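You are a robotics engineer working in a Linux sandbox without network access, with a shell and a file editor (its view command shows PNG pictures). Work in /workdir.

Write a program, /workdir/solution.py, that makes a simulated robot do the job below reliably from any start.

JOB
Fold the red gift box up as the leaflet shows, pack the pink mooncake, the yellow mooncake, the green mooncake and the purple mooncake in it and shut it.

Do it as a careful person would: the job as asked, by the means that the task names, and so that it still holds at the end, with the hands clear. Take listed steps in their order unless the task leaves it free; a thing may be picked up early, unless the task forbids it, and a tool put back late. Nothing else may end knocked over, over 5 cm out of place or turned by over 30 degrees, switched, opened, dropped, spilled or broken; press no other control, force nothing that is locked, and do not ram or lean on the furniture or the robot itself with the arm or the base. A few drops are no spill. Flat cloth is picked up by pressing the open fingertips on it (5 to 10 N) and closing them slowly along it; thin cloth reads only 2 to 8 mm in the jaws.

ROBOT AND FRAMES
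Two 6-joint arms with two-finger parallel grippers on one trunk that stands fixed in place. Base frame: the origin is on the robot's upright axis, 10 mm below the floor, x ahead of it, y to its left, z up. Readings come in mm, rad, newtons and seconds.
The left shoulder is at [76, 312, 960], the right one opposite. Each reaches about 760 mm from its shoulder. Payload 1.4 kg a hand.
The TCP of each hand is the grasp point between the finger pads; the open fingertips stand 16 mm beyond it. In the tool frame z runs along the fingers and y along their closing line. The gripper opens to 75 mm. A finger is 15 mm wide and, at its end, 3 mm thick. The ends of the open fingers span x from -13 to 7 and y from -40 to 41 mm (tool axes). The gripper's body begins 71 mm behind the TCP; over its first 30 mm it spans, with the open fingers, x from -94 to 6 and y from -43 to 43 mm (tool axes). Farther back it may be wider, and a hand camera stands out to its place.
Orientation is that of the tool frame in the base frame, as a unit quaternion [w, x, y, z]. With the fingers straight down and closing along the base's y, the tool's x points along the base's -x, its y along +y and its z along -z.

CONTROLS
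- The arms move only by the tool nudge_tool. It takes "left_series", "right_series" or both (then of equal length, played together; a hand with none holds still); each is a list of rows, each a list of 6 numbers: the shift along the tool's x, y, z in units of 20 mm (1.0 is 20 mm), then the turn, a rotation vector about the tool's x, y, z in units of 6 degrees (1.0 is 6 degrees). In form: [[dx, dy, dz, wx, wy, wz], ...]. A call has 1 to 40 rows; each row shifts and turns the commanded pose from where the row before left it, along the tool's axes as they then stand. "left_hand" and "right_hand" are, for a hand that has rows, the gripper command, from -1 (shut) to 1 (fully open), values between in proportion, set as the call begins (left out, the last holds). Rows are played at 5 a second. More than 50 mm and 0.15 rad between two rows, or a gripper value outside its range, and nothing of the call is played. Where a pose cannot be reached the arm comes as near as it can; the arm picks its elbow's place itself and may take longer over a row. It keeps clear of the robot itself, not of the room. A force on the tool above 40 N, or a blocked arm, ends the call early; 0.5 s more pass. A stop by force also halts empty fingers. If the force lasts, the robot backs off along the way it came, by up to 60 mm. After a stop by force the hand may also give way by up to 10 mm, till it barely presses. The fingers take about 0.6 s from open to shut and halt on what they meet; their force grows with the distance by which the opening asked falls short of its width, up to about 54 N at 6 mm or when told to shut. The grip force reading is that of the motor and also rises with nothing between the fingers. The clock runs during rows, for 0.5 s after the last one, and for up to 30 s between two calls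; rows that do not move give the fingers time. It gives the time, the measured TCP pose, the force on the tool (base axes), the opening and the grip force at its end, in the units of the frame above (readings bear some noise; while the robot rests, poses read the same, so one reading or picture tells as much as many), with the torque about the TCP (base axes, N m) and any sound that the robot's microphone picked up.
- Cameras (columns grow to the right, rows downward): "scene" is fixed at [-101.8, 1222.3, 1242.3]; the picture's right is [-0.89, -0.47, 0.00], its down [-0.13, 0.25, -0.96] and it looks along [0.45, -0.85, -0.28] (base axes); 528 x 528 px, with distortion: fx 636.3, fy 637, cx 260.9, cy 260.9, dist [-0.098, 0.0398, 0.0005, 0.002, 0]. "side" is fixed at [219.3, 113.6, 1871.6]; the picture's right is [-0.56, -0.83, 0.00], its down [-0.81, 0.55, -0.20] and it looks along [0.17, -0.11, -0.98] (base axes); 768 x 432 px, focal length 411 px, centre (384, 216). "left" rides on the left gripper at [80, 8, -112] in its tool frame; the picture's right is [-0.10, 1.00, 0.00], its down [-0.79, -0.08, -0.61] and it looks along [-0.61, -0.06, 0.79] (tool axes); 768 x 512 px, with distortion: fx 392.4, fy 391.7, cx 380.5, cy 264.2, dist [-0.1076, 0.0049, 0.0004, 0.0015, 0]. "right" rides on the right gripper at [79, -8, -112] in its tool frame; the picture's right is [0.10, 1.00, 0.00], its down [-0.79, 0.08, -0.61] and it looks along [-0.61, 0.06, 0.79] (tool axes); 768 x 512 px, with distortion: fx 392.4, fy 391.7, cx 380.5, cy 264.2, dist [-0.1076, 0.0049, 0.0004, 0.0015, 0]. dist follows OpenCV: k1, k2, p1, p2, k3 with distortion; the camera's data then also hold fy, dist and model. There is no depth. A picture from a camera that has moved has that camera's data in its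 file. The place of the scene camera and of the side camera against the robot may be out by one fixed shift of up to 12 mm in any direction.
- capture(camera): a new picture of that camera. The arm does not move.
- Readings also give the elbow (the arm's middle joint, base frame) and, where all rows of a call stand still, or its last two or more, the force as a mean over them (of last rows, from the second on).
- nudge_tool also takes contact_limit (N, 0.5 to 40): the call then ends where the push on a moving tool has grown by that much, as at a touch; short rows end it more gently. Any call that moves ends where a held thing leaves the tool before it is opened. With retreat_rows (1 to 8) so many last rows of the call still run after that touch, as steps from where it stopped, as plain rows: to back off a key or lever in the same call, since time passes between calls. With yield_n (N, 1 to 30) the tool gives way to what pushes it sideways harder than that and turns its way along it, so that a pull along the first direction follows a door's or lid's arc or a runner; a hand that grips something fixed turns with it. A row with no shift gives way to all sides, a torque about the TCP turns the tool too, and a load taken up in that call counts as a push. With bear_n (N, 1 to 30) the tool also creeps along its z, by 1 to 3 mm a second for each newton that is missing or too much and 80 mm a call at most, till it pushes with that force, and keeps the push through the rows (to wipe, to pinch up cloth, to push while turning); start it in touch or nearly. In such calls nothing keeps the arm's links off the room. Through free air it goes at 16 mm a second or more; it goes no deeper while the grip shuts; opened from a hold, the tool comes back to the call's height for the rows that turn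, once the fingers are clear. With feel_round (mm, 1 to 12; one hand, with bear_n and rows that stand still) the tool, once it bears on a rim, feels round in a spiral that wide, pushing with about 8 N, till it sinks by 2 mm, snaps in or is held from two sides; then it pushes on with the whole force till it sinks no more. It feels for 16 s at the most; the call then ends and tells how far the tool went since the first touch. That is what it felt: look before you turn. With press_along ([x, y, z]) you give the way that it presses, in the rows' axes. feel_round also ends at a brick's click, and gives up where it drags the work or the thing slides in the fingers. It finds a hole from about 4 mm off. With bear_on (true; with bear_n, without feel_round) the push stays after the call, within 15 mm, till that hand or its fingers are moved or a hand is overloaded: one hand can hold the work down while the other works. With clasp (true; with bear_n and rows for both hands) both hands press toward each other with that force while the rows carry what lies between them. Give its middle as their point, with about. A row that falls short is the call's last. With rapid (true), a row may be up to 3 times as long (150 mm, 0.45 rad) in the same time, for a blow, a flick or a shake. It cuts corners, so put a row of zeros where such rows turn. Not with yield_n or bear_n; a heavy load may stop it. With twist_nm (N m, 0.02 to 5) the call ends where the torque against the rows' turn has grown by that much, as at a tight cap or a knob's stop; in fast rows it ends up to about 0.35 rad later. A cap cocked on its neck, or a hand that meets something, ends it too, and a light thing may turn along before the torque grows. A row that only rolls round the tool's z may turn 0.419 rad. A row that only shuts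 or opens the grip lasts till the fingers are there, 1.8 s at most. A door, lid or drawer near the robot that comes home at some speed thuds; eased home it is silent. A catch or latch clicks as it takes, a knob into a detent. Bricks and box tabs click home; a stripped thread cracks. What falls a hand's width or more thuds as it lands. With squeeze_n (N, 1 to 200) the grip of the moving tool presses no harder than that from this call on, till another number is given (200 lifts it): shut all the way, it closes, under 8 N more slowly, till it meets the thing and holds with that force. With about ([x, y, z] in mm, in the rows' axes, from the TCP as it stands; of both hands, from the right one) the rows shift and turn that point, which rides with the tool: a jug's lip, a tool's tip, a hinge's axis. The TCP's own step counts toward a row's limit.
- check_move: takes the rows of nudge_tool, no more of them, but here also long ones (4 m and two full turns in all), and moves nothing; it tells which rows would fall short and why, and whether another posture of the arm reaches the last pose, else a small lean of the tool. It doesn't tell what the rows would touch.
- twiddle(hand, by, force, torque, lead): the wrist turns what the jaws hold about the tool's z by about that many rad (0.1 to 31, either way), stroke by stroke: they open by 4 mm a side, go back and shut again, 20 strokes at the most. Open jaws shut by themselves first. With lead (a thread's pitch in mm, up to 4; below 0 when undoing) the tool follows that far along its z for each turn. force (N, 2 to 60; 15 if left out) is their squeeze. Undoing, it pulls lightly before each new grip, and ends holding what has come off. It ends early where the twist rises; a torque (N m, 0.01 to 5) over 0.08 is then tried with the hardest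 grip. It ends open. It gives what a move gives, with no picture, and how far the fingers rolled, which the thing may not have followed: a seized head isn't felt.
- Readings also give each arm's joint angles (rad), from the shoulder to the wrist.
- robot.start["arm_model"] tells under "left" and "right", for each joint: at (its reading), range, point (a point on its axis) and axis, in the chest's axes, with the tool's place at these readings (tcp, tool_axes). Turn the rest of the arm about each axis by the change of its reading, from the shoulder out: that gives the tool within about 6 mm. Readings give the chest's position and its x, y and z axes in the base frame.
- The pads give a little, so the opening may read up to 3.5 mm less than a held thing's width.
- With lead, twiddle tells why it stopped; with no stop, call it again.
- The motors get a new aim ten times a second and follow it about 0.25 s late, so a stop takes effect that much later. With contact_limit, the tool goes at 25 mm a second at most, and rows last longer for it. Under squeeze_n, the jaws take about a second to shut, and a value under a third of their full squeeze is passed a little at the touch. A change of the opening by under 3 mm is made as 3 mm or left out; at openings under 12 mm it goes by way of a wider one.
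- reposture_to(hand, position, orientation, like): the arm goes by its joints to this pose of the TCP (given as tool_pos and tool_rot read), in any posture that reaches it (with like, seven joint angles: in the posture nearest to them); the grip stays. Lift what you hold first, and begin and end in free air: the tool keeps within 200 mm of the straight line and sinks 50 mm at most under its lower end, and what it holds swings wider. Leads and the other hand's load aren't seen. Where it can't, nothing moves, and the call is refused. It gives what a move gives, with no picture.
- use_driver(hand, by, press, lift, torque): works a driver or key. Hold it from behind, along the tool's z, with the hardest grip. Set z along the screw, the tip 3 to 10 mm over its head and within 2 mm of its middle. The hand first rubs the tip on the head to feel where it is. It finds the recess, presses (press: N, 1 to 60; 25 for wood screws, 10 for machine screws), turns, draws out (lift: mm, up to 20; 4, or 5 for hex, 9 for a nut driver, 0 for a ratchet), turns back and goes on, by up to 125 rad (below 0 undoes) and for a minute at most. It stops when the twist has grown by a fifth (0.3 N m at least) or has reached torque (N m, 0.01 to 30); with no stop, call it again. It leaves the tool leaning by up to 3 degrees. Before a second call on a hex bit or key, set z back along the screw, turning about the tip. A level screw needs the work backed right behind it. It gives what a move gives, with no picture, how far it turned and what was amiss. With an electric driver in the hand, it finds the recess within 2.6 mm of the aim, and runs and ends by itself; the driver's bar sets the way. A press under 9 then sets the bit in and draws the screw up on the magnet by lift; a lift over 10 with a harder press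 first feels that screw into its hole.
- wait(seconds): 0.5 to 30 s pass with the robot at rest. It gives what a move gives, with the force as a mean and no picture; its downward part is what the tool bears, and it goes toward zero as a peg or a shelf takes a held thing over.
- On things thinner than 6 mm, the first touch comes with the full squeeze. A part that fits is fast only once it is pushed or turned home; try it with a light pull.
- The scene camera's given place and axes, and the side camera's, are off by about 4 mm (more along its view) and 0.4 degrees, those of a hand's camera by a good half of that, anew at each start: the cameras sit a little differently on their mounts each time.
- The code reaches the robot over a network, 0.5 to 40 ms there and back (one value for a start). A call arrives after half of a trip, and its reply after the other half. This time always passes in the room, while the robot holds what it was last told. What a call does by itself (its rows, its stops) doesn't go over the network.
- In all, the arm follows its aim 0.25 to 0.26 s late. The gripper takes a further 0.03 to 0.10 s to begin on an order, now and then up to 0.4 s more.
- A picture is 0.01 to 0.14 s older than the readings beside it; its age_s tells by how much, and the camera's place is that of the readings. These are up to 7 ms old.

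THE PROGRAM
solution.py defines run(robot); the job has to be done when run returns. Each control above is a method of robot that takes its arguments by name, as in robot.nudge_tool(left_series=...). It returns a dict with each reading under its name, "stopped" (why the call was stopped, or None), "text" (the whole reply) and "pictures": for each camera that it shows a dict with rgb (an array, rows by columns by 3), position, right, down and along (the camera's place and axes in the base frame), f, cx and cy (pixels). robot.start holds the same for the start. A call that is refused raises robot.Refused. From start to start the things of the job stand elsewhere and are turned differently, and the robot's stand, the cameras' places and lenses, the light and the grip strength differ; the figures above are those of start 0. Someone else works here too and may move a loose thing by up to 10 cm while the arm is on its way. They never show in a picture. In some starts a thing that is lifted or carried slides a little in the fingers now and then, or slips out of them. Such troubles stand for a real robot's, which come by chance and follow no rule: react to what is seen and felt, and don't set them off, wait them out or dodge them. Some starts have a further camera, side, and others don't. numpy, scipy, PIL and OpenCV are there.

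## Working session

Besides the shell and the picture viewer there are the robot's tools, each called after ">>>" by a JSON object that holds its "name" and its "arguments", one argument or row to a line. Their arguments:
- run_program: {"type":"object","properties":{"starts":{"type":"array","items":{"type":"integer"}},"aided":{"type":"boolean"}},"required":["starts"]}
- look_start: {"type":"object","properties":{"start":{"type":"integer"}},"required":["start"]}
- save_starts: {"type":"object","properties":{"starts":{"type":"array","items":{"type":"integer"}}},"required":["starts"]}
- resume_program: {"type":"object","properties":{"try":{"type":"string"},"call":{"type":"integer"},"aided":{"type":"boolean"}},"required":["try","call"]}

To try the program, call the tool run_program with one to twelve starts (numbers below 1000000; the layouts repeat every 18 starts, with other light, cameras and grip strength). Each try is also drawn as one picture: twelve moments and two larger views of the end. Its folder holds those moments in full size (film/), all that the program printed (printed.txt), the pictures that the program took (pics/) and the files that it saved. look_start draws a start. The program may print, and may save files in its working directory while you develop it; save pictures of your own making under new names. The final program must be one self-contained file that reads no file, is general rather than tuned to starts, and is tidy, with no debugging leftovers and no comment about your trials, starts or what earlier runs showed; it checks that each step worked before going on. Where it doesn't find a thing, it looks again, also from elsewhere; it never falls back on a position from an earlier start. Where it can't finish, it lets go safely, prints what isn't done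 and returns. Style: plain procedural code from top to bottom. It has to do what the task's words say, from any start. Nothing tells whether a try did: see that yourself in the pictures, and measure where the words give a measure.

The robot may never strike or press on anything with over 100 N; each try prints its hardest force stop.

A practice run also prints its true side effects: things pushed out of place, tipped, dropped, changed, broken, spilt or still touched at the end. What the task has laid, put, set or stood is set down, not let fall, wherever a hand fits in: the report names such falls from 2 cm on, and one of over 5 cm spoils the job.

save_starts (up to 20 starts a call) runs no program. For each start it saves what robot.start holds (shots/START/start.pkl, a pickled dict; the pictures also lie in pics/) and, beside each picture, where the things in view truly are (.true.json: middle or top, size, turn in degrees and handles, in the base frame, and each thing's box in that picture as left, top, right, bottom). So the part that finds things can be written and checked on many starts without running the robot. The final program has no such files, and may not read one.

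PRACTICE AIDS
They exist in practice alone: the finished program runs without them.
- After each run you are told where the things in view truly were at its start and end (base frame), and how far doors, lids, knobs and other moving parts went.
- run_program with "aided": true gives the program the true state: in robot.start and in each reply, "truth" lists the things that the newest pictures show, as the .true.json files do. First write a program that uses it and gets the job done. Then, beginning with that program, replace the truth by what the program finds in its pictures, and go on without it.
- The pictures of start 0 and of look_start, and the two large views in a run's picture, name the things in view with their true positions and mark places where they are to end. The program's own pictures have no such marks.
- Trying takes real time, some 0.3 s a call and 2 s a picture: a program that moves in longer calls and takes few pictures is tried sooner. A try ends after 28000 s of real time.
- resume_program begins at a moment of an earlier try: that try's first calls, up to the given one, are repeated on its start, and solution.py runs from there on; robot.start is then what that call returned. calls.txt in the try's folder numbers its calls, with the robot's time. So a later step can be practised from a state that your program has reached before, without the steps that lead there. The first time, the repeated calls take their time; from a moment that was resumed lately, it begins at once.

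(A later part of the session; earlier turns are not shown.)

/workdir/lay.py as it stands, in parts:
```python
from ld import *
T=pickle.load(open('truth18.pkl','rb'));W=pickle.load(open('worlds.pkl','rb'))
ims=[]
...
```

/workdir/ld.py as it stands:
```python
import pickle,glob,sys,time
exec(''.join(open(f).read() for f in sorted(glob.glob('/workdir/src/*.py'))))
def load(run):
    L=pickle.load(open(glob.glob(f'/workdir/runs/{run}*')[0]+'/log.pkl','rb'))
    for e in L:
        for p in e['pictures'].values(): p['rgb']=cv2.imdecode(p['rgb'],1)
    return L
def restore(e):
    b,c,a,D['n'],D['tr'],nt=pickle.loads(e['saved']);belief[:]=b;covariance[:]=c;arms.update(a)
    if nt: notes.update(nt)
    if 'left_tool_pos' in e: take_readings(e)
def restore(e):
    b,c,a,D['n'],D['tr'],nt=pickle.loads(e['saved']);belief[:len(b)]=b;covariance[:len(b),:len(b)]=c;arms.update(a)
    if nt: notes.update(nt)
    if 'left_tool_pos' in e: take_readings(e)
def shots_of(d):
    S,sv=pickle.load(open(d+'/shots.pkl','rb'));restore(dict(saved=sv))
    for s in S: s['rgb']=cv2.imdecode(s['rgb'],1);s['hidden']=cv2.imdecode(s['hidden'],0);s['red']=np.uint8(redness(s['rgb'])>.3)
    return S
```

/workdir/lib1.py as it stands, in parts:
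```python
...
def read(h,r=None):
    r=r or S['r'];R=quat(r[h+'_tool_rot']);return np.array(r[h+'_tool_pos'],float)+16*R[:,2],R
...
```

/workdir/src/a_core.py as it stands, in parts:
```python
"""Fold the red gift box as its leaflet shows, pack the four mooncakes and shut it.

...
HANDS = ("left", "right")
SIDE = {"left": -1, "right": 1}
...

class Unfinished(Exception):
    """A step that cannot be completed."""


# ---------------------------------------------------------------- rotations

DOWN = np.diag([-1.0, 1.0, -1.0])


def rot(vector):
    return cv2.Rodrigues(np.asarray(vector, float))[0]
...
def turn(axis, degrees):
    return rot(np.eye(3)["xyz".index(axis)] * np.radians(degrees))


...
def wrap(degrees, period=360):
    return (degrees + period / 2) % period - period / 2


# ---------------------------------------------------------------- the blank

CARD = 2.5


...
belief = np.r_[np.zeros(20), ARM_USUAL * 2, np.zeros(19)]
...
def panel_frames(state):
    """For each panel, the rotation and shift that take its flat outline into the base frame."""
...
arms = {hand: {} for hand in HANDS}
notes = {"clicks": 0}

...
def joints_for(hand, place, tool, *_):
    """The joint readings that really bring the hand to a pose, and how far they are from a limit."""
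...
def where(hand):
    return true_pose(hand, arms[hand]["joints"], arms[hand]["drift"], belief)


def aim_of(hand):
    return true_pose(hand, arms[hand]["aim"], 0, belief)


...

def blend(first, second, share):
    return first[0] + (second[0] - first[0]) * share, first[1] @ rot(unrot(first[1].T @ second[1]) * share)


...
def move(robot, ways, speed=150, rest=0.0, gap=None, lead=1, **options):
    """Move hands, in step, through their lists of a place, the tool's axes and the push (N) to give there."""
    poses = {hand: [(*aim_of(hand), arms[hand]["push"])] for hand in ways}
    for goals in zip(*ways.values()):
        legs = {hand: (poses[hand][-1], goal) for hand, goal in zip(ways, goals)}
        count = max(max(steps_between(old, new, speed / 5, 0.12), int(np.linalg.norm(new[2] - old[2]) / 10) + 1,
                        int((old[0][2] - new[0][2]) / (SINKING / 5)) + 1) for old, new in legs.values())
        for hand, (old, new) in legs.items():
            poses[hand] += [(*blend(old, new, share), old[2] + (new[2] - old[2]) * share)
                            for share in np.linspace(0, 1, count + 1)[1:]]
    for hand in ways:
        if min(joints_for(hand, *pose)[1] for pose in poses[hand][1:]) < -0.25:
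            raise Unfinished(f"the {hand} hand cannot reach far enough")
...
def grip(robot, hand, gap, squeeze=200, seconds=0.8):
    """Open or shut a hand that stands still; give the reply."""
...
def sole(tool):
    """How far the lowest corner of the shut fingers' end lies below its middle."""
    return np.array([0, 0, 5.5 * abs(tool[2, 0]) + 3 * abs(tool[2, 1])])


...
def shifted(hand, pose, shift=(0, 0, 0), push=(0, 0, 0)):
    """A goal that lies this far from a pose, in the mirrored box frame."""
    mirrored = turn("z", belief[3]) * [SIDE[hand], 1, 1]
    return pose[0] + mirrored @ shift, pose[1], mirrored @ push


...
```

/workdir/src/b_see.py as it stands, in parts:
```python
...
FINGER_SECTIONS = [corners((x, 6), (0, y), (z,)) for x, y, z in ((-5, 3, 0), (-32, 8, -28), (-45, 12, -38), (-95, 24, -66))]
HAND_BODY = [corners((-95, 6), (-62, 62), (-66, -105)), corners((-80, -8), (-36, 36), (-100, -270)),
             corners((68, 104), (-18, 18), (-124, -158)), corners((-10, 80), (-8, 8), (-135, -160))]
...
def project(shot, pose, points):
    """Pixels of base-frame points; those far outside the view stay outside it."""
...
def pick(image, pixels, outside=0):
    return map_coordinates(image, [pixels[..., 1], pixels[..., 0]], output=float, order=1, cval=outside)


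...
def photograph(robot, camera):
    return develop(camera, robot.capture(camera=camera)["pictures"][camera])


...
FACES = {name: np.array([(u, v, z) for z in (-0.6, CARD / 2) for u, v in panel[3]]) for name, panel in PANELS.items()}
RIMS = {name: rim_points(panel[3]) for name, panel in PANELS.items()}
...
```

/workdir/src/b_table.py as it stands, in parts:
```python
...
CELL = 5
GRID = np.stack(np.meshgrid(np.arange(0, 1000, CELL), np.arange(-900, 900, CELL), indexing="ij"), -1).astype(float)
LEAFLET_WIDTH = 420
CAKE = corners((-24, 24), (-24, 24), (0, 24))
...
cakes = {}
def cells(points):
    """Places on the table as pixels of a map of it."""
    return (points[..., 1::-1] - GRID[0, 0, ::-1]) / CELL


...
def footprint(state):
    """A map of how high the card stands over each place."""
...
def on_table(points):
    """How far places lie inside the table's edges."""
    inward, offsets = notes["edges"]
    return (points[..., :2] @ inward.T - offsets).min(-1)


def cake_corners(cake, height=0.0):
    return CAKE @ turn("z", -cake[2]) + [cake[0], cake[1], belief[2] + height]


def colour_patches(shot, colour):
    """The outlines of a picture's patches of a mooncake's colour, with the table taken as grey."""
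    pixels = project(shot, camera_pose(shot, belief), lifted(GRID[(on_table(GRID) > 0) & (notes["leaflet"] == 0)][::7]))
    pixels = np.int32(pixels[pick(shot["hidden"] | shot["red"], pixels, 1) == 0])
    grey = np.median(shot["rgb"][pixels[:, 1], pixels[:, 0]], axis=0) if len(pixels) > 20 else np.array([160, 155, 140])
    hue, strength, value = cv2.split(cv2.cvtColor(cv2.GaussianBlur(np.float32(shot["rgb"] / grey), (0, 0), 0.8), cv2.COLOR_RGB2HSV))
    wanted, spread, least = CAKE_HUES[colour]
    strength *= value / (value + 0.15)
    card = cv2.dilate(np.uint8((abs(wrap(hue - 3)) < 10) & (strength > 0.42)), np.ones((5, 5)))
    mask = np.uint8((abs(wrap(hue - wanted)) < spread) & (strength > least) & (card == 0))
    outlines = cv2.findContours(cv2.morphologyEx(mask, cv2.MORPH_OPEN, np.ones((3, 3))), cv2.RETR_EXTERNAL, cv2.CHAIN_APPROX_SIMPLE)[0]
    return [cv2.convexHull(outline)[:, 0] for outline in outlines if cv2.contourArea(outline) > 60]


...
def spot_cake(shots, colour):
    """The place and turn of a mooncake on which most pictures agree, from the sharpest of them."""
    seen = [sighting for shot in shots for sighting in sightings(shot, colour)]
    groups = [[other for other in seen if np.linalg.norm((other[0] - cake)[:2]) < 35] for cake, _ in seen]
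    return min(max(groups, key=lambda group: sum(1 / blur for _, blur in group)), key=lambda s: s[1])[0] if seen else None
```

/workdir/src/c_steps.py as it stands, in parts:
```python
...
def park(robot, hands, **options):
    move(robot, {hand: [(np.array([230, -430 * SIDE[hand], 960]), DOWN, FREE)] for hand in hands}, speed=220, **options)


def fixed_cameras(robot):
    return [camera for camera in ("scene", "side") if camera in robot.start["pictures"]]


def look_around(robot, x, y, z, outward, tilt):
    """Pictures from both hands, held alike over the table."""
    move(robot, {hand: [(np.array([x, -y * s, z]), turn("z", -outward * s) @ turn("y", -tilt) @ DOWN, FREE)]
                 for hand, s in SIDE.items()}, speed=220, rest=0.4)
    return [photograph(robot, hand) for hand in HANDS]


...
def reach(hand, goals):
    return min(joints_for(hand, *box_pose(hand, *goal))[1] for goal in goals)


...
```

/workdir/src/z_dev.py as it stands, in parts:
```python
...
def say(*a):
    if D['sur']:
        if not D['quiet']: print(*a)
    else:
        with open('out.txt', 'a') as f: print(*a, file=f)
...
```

```bash
cd /workdir && cp -r src src_old && python3 - <<'E'
import re
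c=open('src/a_core.py').read()
c=c.replace('''class Unfinished(Exception):
    """A step that cannot be completed."""
''','''class Unfinished(Exception):
    """A step that cannot be completed."""


def tries(trouble, count=3):
    """Number the attempts at a step, and give up when they have run out."""
    yield from range(count)
    raise Unfinished(trouble)
''')
c=c.replace('notes = {"clicks": 0}','notes = {"clicks": 0, "holder": None, "done": []}')
c=c.replace('''def blend(first''','''def eased(hand, place, tool, push):
    """A goal with the hand turned as little as it takes to be within the arm's reach."""
    for _ in range(12):
        if joints_for(hand, place, tool)[1] > 0.02:
            break
        tool = max((turn(axis, way) @ tool for axis in "xyz" for way in (-2, 2)), key=lambda axes: joints_for(hand, place, axes)[1])
    return place, tool, push


def blend(first''')
c=c.replace("legs = {hand: (poses[hand][-1], goal) for hand, goal in zip(ways, goals)}","legs = {hand: (poses[hand][-1], eased(hand, *goal)) for hand, goal in zip(ways, goals)}")
c=c.replace('''DOWN = np.diag([-1.0, 1.0, -1.0])
''','''DOWN = np.diag([-1.0, 1.0, -1.0])
UP = np.array([0.0, 0.0, 1.0])
FREE = np.zeros(3)
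''')
c=c.replace('''    return (degrees + period / 2) % period - period / 2
''','''    return (degrees + period / 2) % period - period / 2


def between(a, marks, values):
    """Interpolate between tuples."""
    return np.array([np.interp(a, marks, column) for column in zip(*values)])
''')
open('src/a_core.py','w').write(c+'\n\n')
s=open('src/c_steps.py').read()
def fn(name): return re.search(r'^def %s\(.*?(?=^def |\Z)'%name,s,re.S|re.M).group(0).rstrip()+'\n\n\n'
open('src/c_look.py','w').write('\n\n# ---------------------------------------------------------------- looking about\n\n'+''.join(map(fn,'park fixed_cameras look_around find_blank learn_from calibrate survey'.split())))
open('src/e_place.py','w').write('# ---------------------------------------------------------------- laying the blank ready\n\n'+fn('drag'))
open('src/f_walls.py','w').write('# ---------------------------------------------------------------- the front and back walls\n\n'+''.join(map(fn,'reach hold let_go curl on_panel back_wall on_wall front_wall press_crease set_back clasp unclasp carry bear_down'.split())))
open('src/g_sides.py','w').write('# ---------------------------------------------------------------- the ears and side walls\n\n'+''.join(map(fn,'ear_goal ear right_back_wall outer_wall inner_wall lean_lid_back'.split())))
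E
rm src/c_steps.py src/d_pack.py; mv src/e_lid.py src/i_lid.py
cat > src/d_cakes.py <<'E'
# ---------------------------------------------------------------- handling the mooncakes

SLOTS = {"pink": (32, 31, 35), "yellow": (32, -24, 20), "green": (-32, 31, 35), "purple": (-32, -24, 20)}  # u, v, tilt


def edge_points(solids):
    return np.unique(np.vstack([np.linspace(solid, point, 7).reshape(-1, 3) for solid in solids for point in solid]).round(), axis=0)


FINGER_POINTS = edge_points([np.vstack(pair) for pair in zip(FINGER_SECTIONS, FINGER_SECTIONS[1:])])
BODY_POINTS = edge_points(HAND_BODY)


def obstacles(wanted):
    """A map of the heights that a hand has to stay above on its way to a mooncake."""
    heights = np.zeros(GRID.shape[:2], np.float32)
    for colour in cakes.keys() - {wanted}:
        cv2.fillConvexPoly(heights, cv2.convexHull(np.int32(cells(cake_corners(cakes[colour])).round())), 26)
    heights[GRID[..., 0] < CHEST] = 890 - belief[2]
    heights[np.hypot(GRID[..., 0] - 70, abs(GRID[..., 1]) - 300) < 80] = 999
    return cv2.dilate(np.max([heights, footprint(belief), notes["leaflet"]], axis=0), np.ones((3, 3)))


def clearance(goal, gap, heights):
    fingers = [(FINGER_POINTS + [0, gap / 2, 0]) * [1, s, 1] for s in (-1, 1)]
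    points = goal[0] + np.vstack(fingers + [BODY_POINTS]) @ goal[1].T
    return (points[:, 2] - belief[2] - pick(heights, cells(points))).min()


def over(x, y, yaw, tilt, height, back=0):
    """A goal for a hand that holds a mooncake this high above the table, or is drawn back from there."""
    tool = turn("z", yaw) @ turn("y", -tilt) @ DOWN
    return np.array([x, y, belief[2] + 10 + height]) - back * tool[:, 2], tool, FREE


def bearing_of(hand, place):
    return np.degrees(np.arctan2(place[1] + 300 * SIDE[hand], place[0] - 60))


def grasp_for(hand, cake, tilts, heights, slants=(0,)):
    """The first place, yaw and tilt with which a hand gets round a mooncake, or None."""
    yaws = sorted(cake[2] + np.arange(0, 360, 90), key=lambda yaw: abs(wrap(yaw - bearing_of(hand, cake))))
    for grasp in ((*cake[:2], yaw + slant, tilt) for slant in slants for tilt in tilts for yaw in yaws[:3]):
        if joints_for(hand, *over(*grasp, 0))[1] > 0.02 and clearance(over(*grasp, 0), 70, heights) > 2:
            return grasp


def find_cake(robot, colour):
    """Look for a mooncake all over the table."""
    for view in ((350, 260, 1010, 0, 30), (300, 380, 980, 25, 10), (330, 200, 1040, -35, 10), (230, 430, 960, 0, 0)):
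        cake = spot_cake(look_around(robot, *view) + [photograph(robot, camera) for camera in fixed_cameras(robot)], colour)
        if cake is not None:
            cakes[colour] = cake
            return
    raise Unfinished(f"the {colour} mooncake was not found")


def has_cake(hand):
    return 43 < arms[hand]["gap"] < 53


def take_cake(robot, hand, colour, grasp):
    """Take hold of a mooncake; tell whether that worked. If not, its place has been looked up again."""
    move(robot, {hand: [over(*grasp, 90, 50), over(*grasp, 30, 50)]}, gap=70, squeeze_n=200, speed=200, rest=0.2)
    cake = spot_cake([photograph(robot, hand)], colour)
    say('   spot', colour, cake if cake is None else cake - cakes[colour])
    if cake is not None:
        shift, cakes[colour] = cake - cakes[colour], cake
        if np.linalg.norm(shift[:2]) > 15 or abs(wrap(shift[2], 90)) > 12:
            return False
        grasp = (*cake[:2], grasp[2] + wrap(shift[2], 90), grasp[3])
        move(robot, {hand: [over(*grasp, 28), over(*grasp, 0)]}, speed=50, rest=0.2)
        grip(robot, hand, 0, 4, 2.4)
        if has_cake(hand):
            return True
        grip(robot, hand, 75)
    move(robot, {hand: [over(*grasp, 50), over(*grasp, 120, 50)]})
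    find_cake(robot, colour)
    return False


def spare_place(hand, colour, tilt, allowed, heights):
    """A grasp that sets a mooncake down at the nearest allowed place from which it can be packed, or None."""
    places = GRID[::3, ::3][allowed[::3, ::3]]
    for other in cakes.keys() - {colour}:
        places = places[np.linalg.norm(places - cakes[other][:2], axis=1) > 100]
    places = places[np.linalg.norm(places - [60, -300 * SIDE[hand]], axis=1) < 495 + 2 * SLOTS[colour][2]]
    for place in sorted(places, key=lambda place: np.linalg.norm(place - cakes[colour][:2])):
        for swing in (0, -45, 45):
            cake = (*place, bearing_of(hand, place) + swing)
            grasp = grasp_for(hand, cake, [tilt], heights)
            if grasp and grasp_for(hand, cake, SLOTS[colour][2:], heights):
                return grasp


def plan_move(colour, allowed):
    """A hand, and its grasps at both ends, for moving a mooncake to an allowed place; or None."""
    heights = obstacles(colour)
    for hand in sorted(HANDS, key=lambda hand: -SIDE[hand] * SLOTS[colour][0]):
        grasp = grasp_for(hand, cakes[colour], (15, 25, 35, 42, 48), heights, (0, -15, 15))
        place = grasp and spare_place(hand, colour, grasp[3], allowed, heights)
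        if place:
            return hand, colour, grasp, place


def move_cake(robot, hand, colour, grasp, place):
    if take_cake(robot, hand, colour, grasp):
        move(robot, {hand: [shifted(hand, aim_of(hand), 38 * UP), over(*place, 38), over(*place, 14)]}, speed=120, rest=0.2)
        if has_cake(hand):
            move(robot, {hand: [over(*place, -1)]}, speed=35, rest=0.2)
            cakes[colour] = np.array(place[:3])
        lost = not has_cake(hand)
        grip(robot, hand, 64)
        move(robot, {hand: [shifted(hand, aim_of(hand), rise * UP) for rise in (35, 120)]})
        if lost:
            find_cake(robot, colour)
    park(robot, [hand])


E
cat > src/e_place.py <<'E'
# ---------------------------------------------------------------- laying the blank ready

NEAR, FAR = 338, 395  # how far ahead the box lies for raising its first walls, and for the rest
OUTLINE = np.vstack([rim[::8, :2] for rim in RIMS.values()])


def room_for(place, heading):
    """The pose nearest to this one in which the blank lies on the table, clear of the leaflet and the robot."""
    room = cv2.distanceTransform(np.uint8((notes["leaflet"] == 0) & (GRID[..., 0] > CHEST - 15)), cv2.DIST_L2, 5) * CELL
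    places, axes = GRID[np.linalg.norm(GRID - place, axis=-1) < 250], turn("z", -heading)[:2, :2]
    crowding = np.maximum(10 - pick(room, cells(places[:, None] + OUTLINE @ axes)), 0).sum(1)
    overhang = np.maximum(-on_table(places[:, None] + FACES["floor"][:, :2] @ axes).min(1), 0)
    return np.r_[places[(np.linalg.norm(places - place, axis=1) + 3 * crowding + 20 * overhang).argmin()], heading]


def route():
    """The poses through which the blank is slid to where it is folded."""
    swing, shift = wrap(-90 - belief[3]), room_for((NEAR, 0), -90)[:2] - belief[:2]
    count = int(max(abs(swing) / 40, np.linalg.norm(shift) / 130)) + 1
    return [room_for(belief[:2] + shift * share, belief[3] + swing * share) for share in np.linspace(0, 1, count + 1)[1:]]


def out_of_the_way():
    """A map of the places where a mooncake is safe from the sliding blank and the folding hands."""
    poses, swept = np.array([belief[[0, 1, 3]], *route()]), 0
    for step in np.arange(0, len(poses) - 0.9, 0.25):
        x, y, heading = between(step, range(len(poses)), poses)
        swept = swept + footprint(np.r_[x, y, belief[2], heading, belief[4:]])
    ahead, aside = GRID[..., 0] - FAR, abs(GRID[..., 1] - poses[-1, 1])
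    safe = cv2.distanceTransform(np.uint8(swept == 0), cv2.DIST_L2, 5) * CELL > 40
    return safe & (aside > np.interp(ahead, (-110, -80, 110, 140), (285, 355, 355, 290)))


def next_move():
    """How to move one of the mooncakes that are in the way or could not be packed from where they lie."""
    safe = out_of_the_way()
    allowed = cv2.erode(np.uint8(safe & (on_table(GRID) > 30)), np.ones((7, 7))) > 0
    awkward = [colour for colour, cake in sorted(cakes.items(), key=lambda item: item[1][0]) if pick(safe, cells(cake[None]))[0] < 0.5
               or not any(grasp_for(hand, cake + [15, 0, 0], SLOTS[colour][2:], obstacles(colour)) for hand in HANDS)]
    say('awkward', awkward)
    return next(filter(None, (plan_move(colour, allowed) for colour in awkward)), None)


def make_room(robot):
    for _ in tries("the mooncakes could not be moved aside", 12):
        plan = next_move()
        if plan is None:
            return
        move_cake(robot, *plan)


def drag(robot, x, y, heading):
    """Slide the blank over the table under a fingertip of each hand."""
    swing, start = wrap(heading - belief[3]), belief[:3].copy()
    def way(hand, share, height=0.0, push=0.0):
        spot = lambda t: start + t * (np.r_[x, y, start[2]] - start) + turn("z", swing * (t - 0.5)) @ [0, -108 * SIDE[hand], 0]
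        ahead = spot(share + 0.01) - spot(share)
        tool = turn("x", 35 * SIDE[hand]) @ turn("z", 90 * SIDE[hand]) @ DOWN
        return spot(share) + sole(tool) + (CARD + height) * UP, tool, push * (0.55 * ahead / (np.linalg.norm(ahead) + 1e-6) - UP)
    move(robot, {hand: [way(hand, 0, 100), way(hand, 0, 14)] for hand in HANDS}, gap=0, rest=0.2)
    move(robot, {hand: [way(hand, 0, -2), (*way(hand, 0)[:2], -9 * UP)] for hand in HANDS}, speed=35)
    move(robot, {hand: [way(hand, share, 0, 9) for share in np.linspace(0, 1, 7)] for hand in HANDS}, speed=70)
    move(robot, {hand: [(*where(hand), -8 * UP), way(hand, 1, 4), way(hand, 1, 60)] for hand in HANDS})
    belief[[0, 1, 3]] = x, y, wrap(heading)


def lay_ready(robot):
    look(robot)
    for _ in tries("the blank could not be slid into place", 12):
        make_room(robot)
        pose = route()[0]
        if np.abs((pose[:2] - belief[:2]) / [12, 20]).max() < 1 and abs(wrap(pose[2] - belief[3])) < 5:
            return
        drag(robot, *pose)
        look(robot, slid=20)


E
sed -i 's/^LEAFLET_WIDTH = 420/CHEST = 165\nLEAFLET_WIDTH = 420/' src/b_table.py
cat > plan.py <<'E'
from ld import *
import ld
T=pickle.load(open('truth18.pkl','rb'));W=pickle.load(open('worlds.pkl','rb'))
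ims=[];S=.3;aw=[]
ld.say=lambda *a:aw.append(a[-1])
def px(p): p=np.array(p,float)[...,:2];return np.int32(np.stack([(560-p[...,1])*S,(850-p[...,0])*S],-1))
COL=dict(pink=(180,100,255),yellow=(0,200,230),green=(0,170,0),purple=(170,0,130))
for k in range(18):
    t=T[k];im=np.full((int(750*S),int(1300*S),3),255,np.uint8);t0=time.time()
    if k in W: b,n,c=pickle.loads(W[k]);notes.update(n)
    else: notes.update(edges=(np.array([[1,0],[0,1],[0,-1.]]),np.array([180,-520,-430])),leaflet=np.float32(GRID[...,0]>790)*50)
    for p in GRID[(on_table(GRID)<0)]: cv2.circle(im,tuple(map(int,px(p))),1,(200,200,200),-1)
    for p in GRID[(notes['leaflet']>0)]: cv2.circle(im,tuple(map(int,px(p))),1,(200,160,100),-1)
    B=t['red gift box'];belief[:]=0;belief[:4]=*B['centre'],B['yaw']
    for c in COL: q=t[c+' mooncake'];cakes[c]=np.array([*q['centre'][:2],q['yaw']]);cv2.polylines(im,[cv2.convexHull(px(cake_corners(cakes[c])))],True,COL[c])
    o=[]
    for i in range(8):
        p=next_move()
        if not p: break
        h,c,g,q=p;o.append('%s:%s t%d y%d'%(c[:2],h[0],g[3],wrap(g[2]-bearing_of(h,g))));cv2.line(im,tuple(map(int,px(g))),tuple(map(int,px(q))),COL[c]);cakes[c]=np.array(q[:3])
    R=route();print(k,*o,'left',aw[-1],len(R),R[-1],'%.1fs'%(time.time()-t0))
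    for i,r in enumerate([belief[[0,1,3]]]+R):
        st=np.zeros(69);st[[0,1,3]]=r
        m=np.zeros(im.shape[:2],np.uint8)
        for nme,(Rr,s) in panel_frames(st).items(): cv2.fillPoly(m,[px(FACES[nme][:len(FACES[nme])//2]@Rr.T+s)],1)
        cv2.drawContours(im,cv2.findContours(m,0,1)[0],-1,(0,0,0) if i==len(R) else (60,60,220))
    for c in COL: cv2.fillConvexPoly(im,cv2.convexHull(px(cake_corners(cakes[c]))),COL[c])
    cv2.putText(im,str(k),(5,20),0,.7,(0,0,0),2);cv2.rectangle(im,(0,0),(im.shape[1]-1,im.shape[0]-1),(0,0,0));ims.append(im)
ims+=[ims[0]*0]*2
cv2.imwrite('v/m.png',np.vstack([np.hstack(ims[i:i+4]) for i in range(0,20,4)]))
E
python3 plan.py
```

```text
0 pu:l t15 y0 ye:r t42 y7 left [] 2 [355.   0. -90.] 1.5s
1 pu:r t15 y-9 ye:r t25 y-29 ye:r t25 y0 ye:r t25 y0 ye:r t25 y0 ye:r t25 y0 ye:r t25 y0 ye:r t25 y0 left ['yellow', 'green'] 2 [465. -80. -90.] 2.9s
2 gr:l t15 y1 pi:r t15 y-22 ye:r t25 y15 left [] 1 [340.   0. -90.] 1.3s
3 pu:l t35 y19 ye:r t42 y-8 left [] 2 [340.   0. -90.] 1.5s
4 ye:r t15 y-44 pi:r t15 y29 pu:l t35 y19 left [] 1 [340.   0. -90.] 1.3s
5 ye:r t15 y-2 pi:r t15 y41 pu:r t48 y-37 pu:r t15 y0 pu:r t15 y0 pu:r t15 y0 pu:r t15 y0 pu:r t15 y0 left ['purple', 'green'] 3 [340.   0. -90.] 3.5s
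6 gr:l t15 y-44 pu:l t25 y21 left [] 1 [340.   0. -90.] 1.1s
7 ye:r t15 y12 pu:l t15 y24 gr:l t15 y18 pi:r t15 y-1 left [] 4 [340.   0. 270.] 3.0s
8 pu:l t25 y-3 pi:r t25 y28 gr:l t42 y19 left [] 2 [340.   0. -90.] 1.8s
9 pi:r t15 y-29 pu:l t15 y11 gr:l t15 y11 left [] 1 [340.   0. -90.] 1.3s
10 gr:l t15 y12 pu:l t25 y-17 left ['yellow'] 1 [340.   0. -90.] 1.2s
11 pi:r t15 y23 ye:r t15 y-44 left [] 4 [335.   0. -90.] 2.1s
12 pu:l t15 y-3 ye:r t15 y-32 pi:r t15 y16 left [] 1 [340.   0. -90.] 1.3s
13 pu:r t15 y-28 gr:r t48 y-5 left [] 2 [340.   0. -90.] 1.4s
14 gr:l t15 y28 ye:r t15 y32 pu:l t48 y43 left [] 2 [340.   0. -90.] 1.7s
15 gr:l t15 y-18 pi:r t15 y20 pu:l t15 y-13 left [] 1 [340.   0. -90.] 1.3s
16 pu:l t15 y-35 pi:r t15 y-14 gr:l t15 y-16 left [] 1 [340.   0. -90.] 1.4s
17 gr:r t25 y-17 pu:r t35 y17 gr:r t25 y0 gr:r t25 y0 gr:r t25 y0 gr:r t25 y0 gr:r t25 y0 gr:r t25 y0 left ['pink', 'green'] 3 [340.   0. -90.] 3.9s
```

View /workdir/v/m.png

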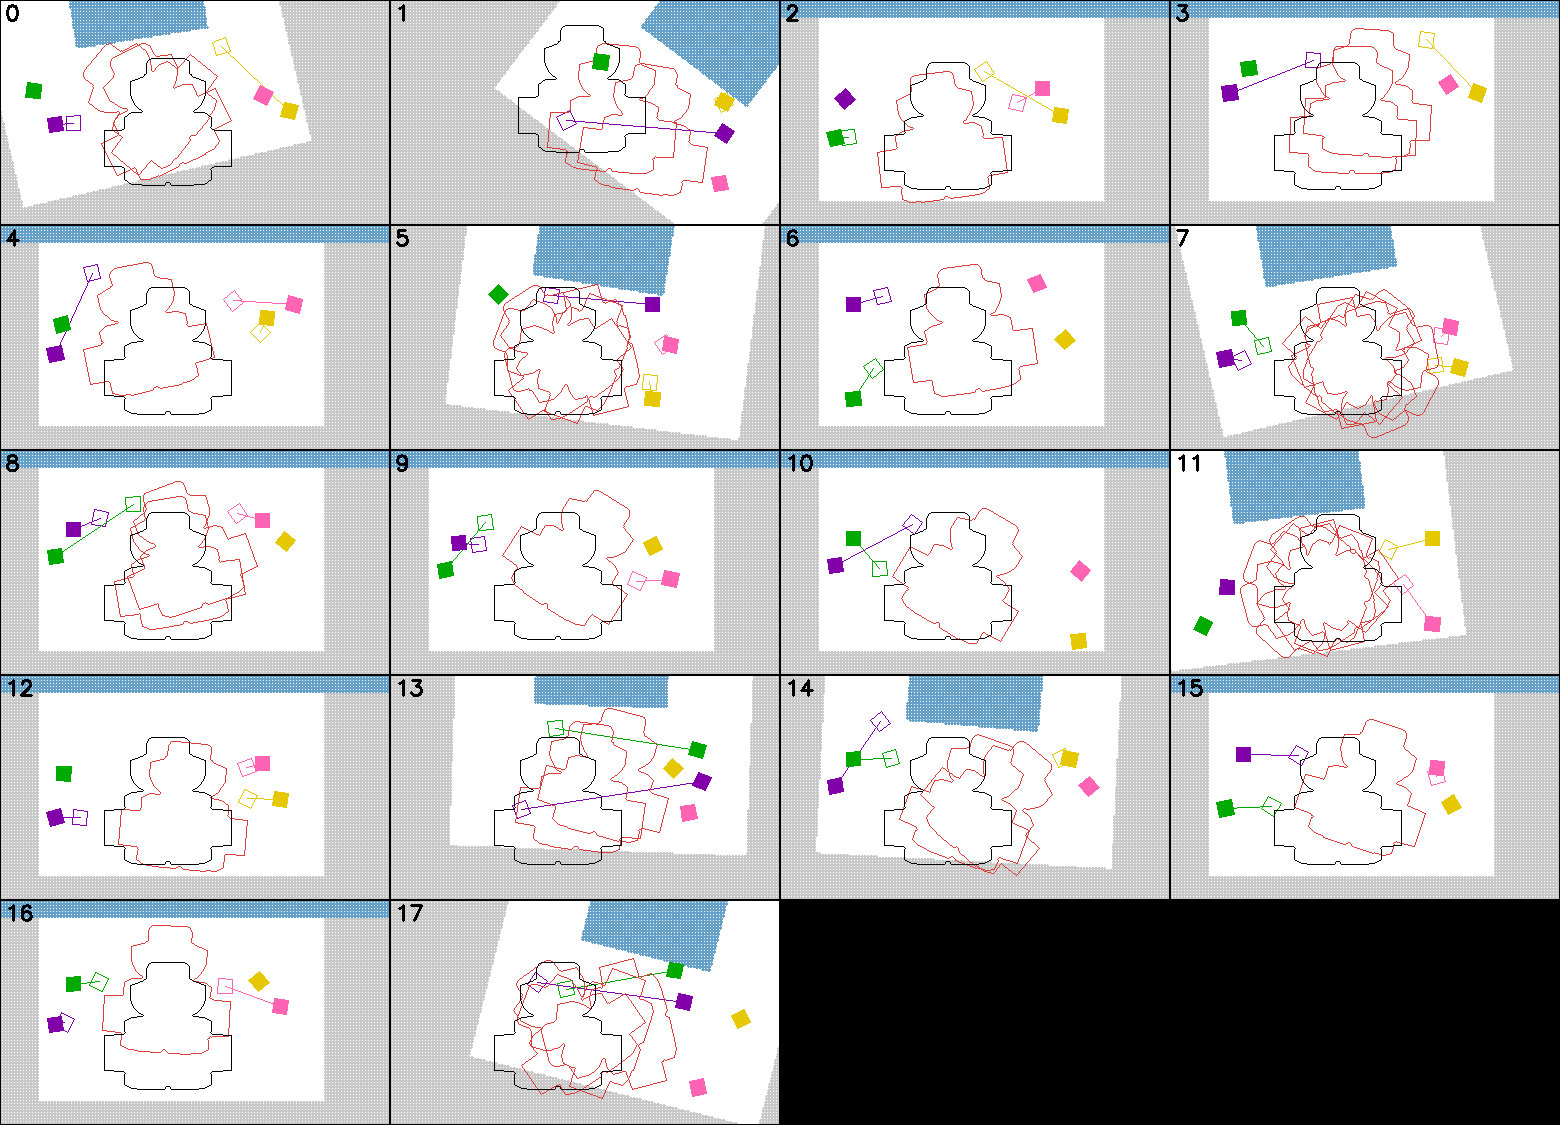

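```bash
cd /workdir && cat > t.py <<'E'
from ld import *
st=pickle.load(open('shots/0/start.pkl','rb'));ims=[]
for c in('scene','side'):
    p=st['pictures'][c];pose=(np.array(p['position']),np.array([p['right'],p['down'],p['along']]).T);im=p['rgb'][...,::-1].copy()
    for z in(870,750):
        cv2.polylines(im,[np.int32(project(p,pose,np.array([[-100,400,z],[150,400,z],[150,-400,z],[-100,-400,z.__float__()]])))],False,(0,255,0) if z>800 else (0,255,255))
    ims.append(cv2.resize(im,None,fx=528/im.shape[0],fy=528/im.shape[0]))
cv2.imwrite('v/m.png',np.hstack(ims))
E
python3 t.py
```

```text
(no output)
```

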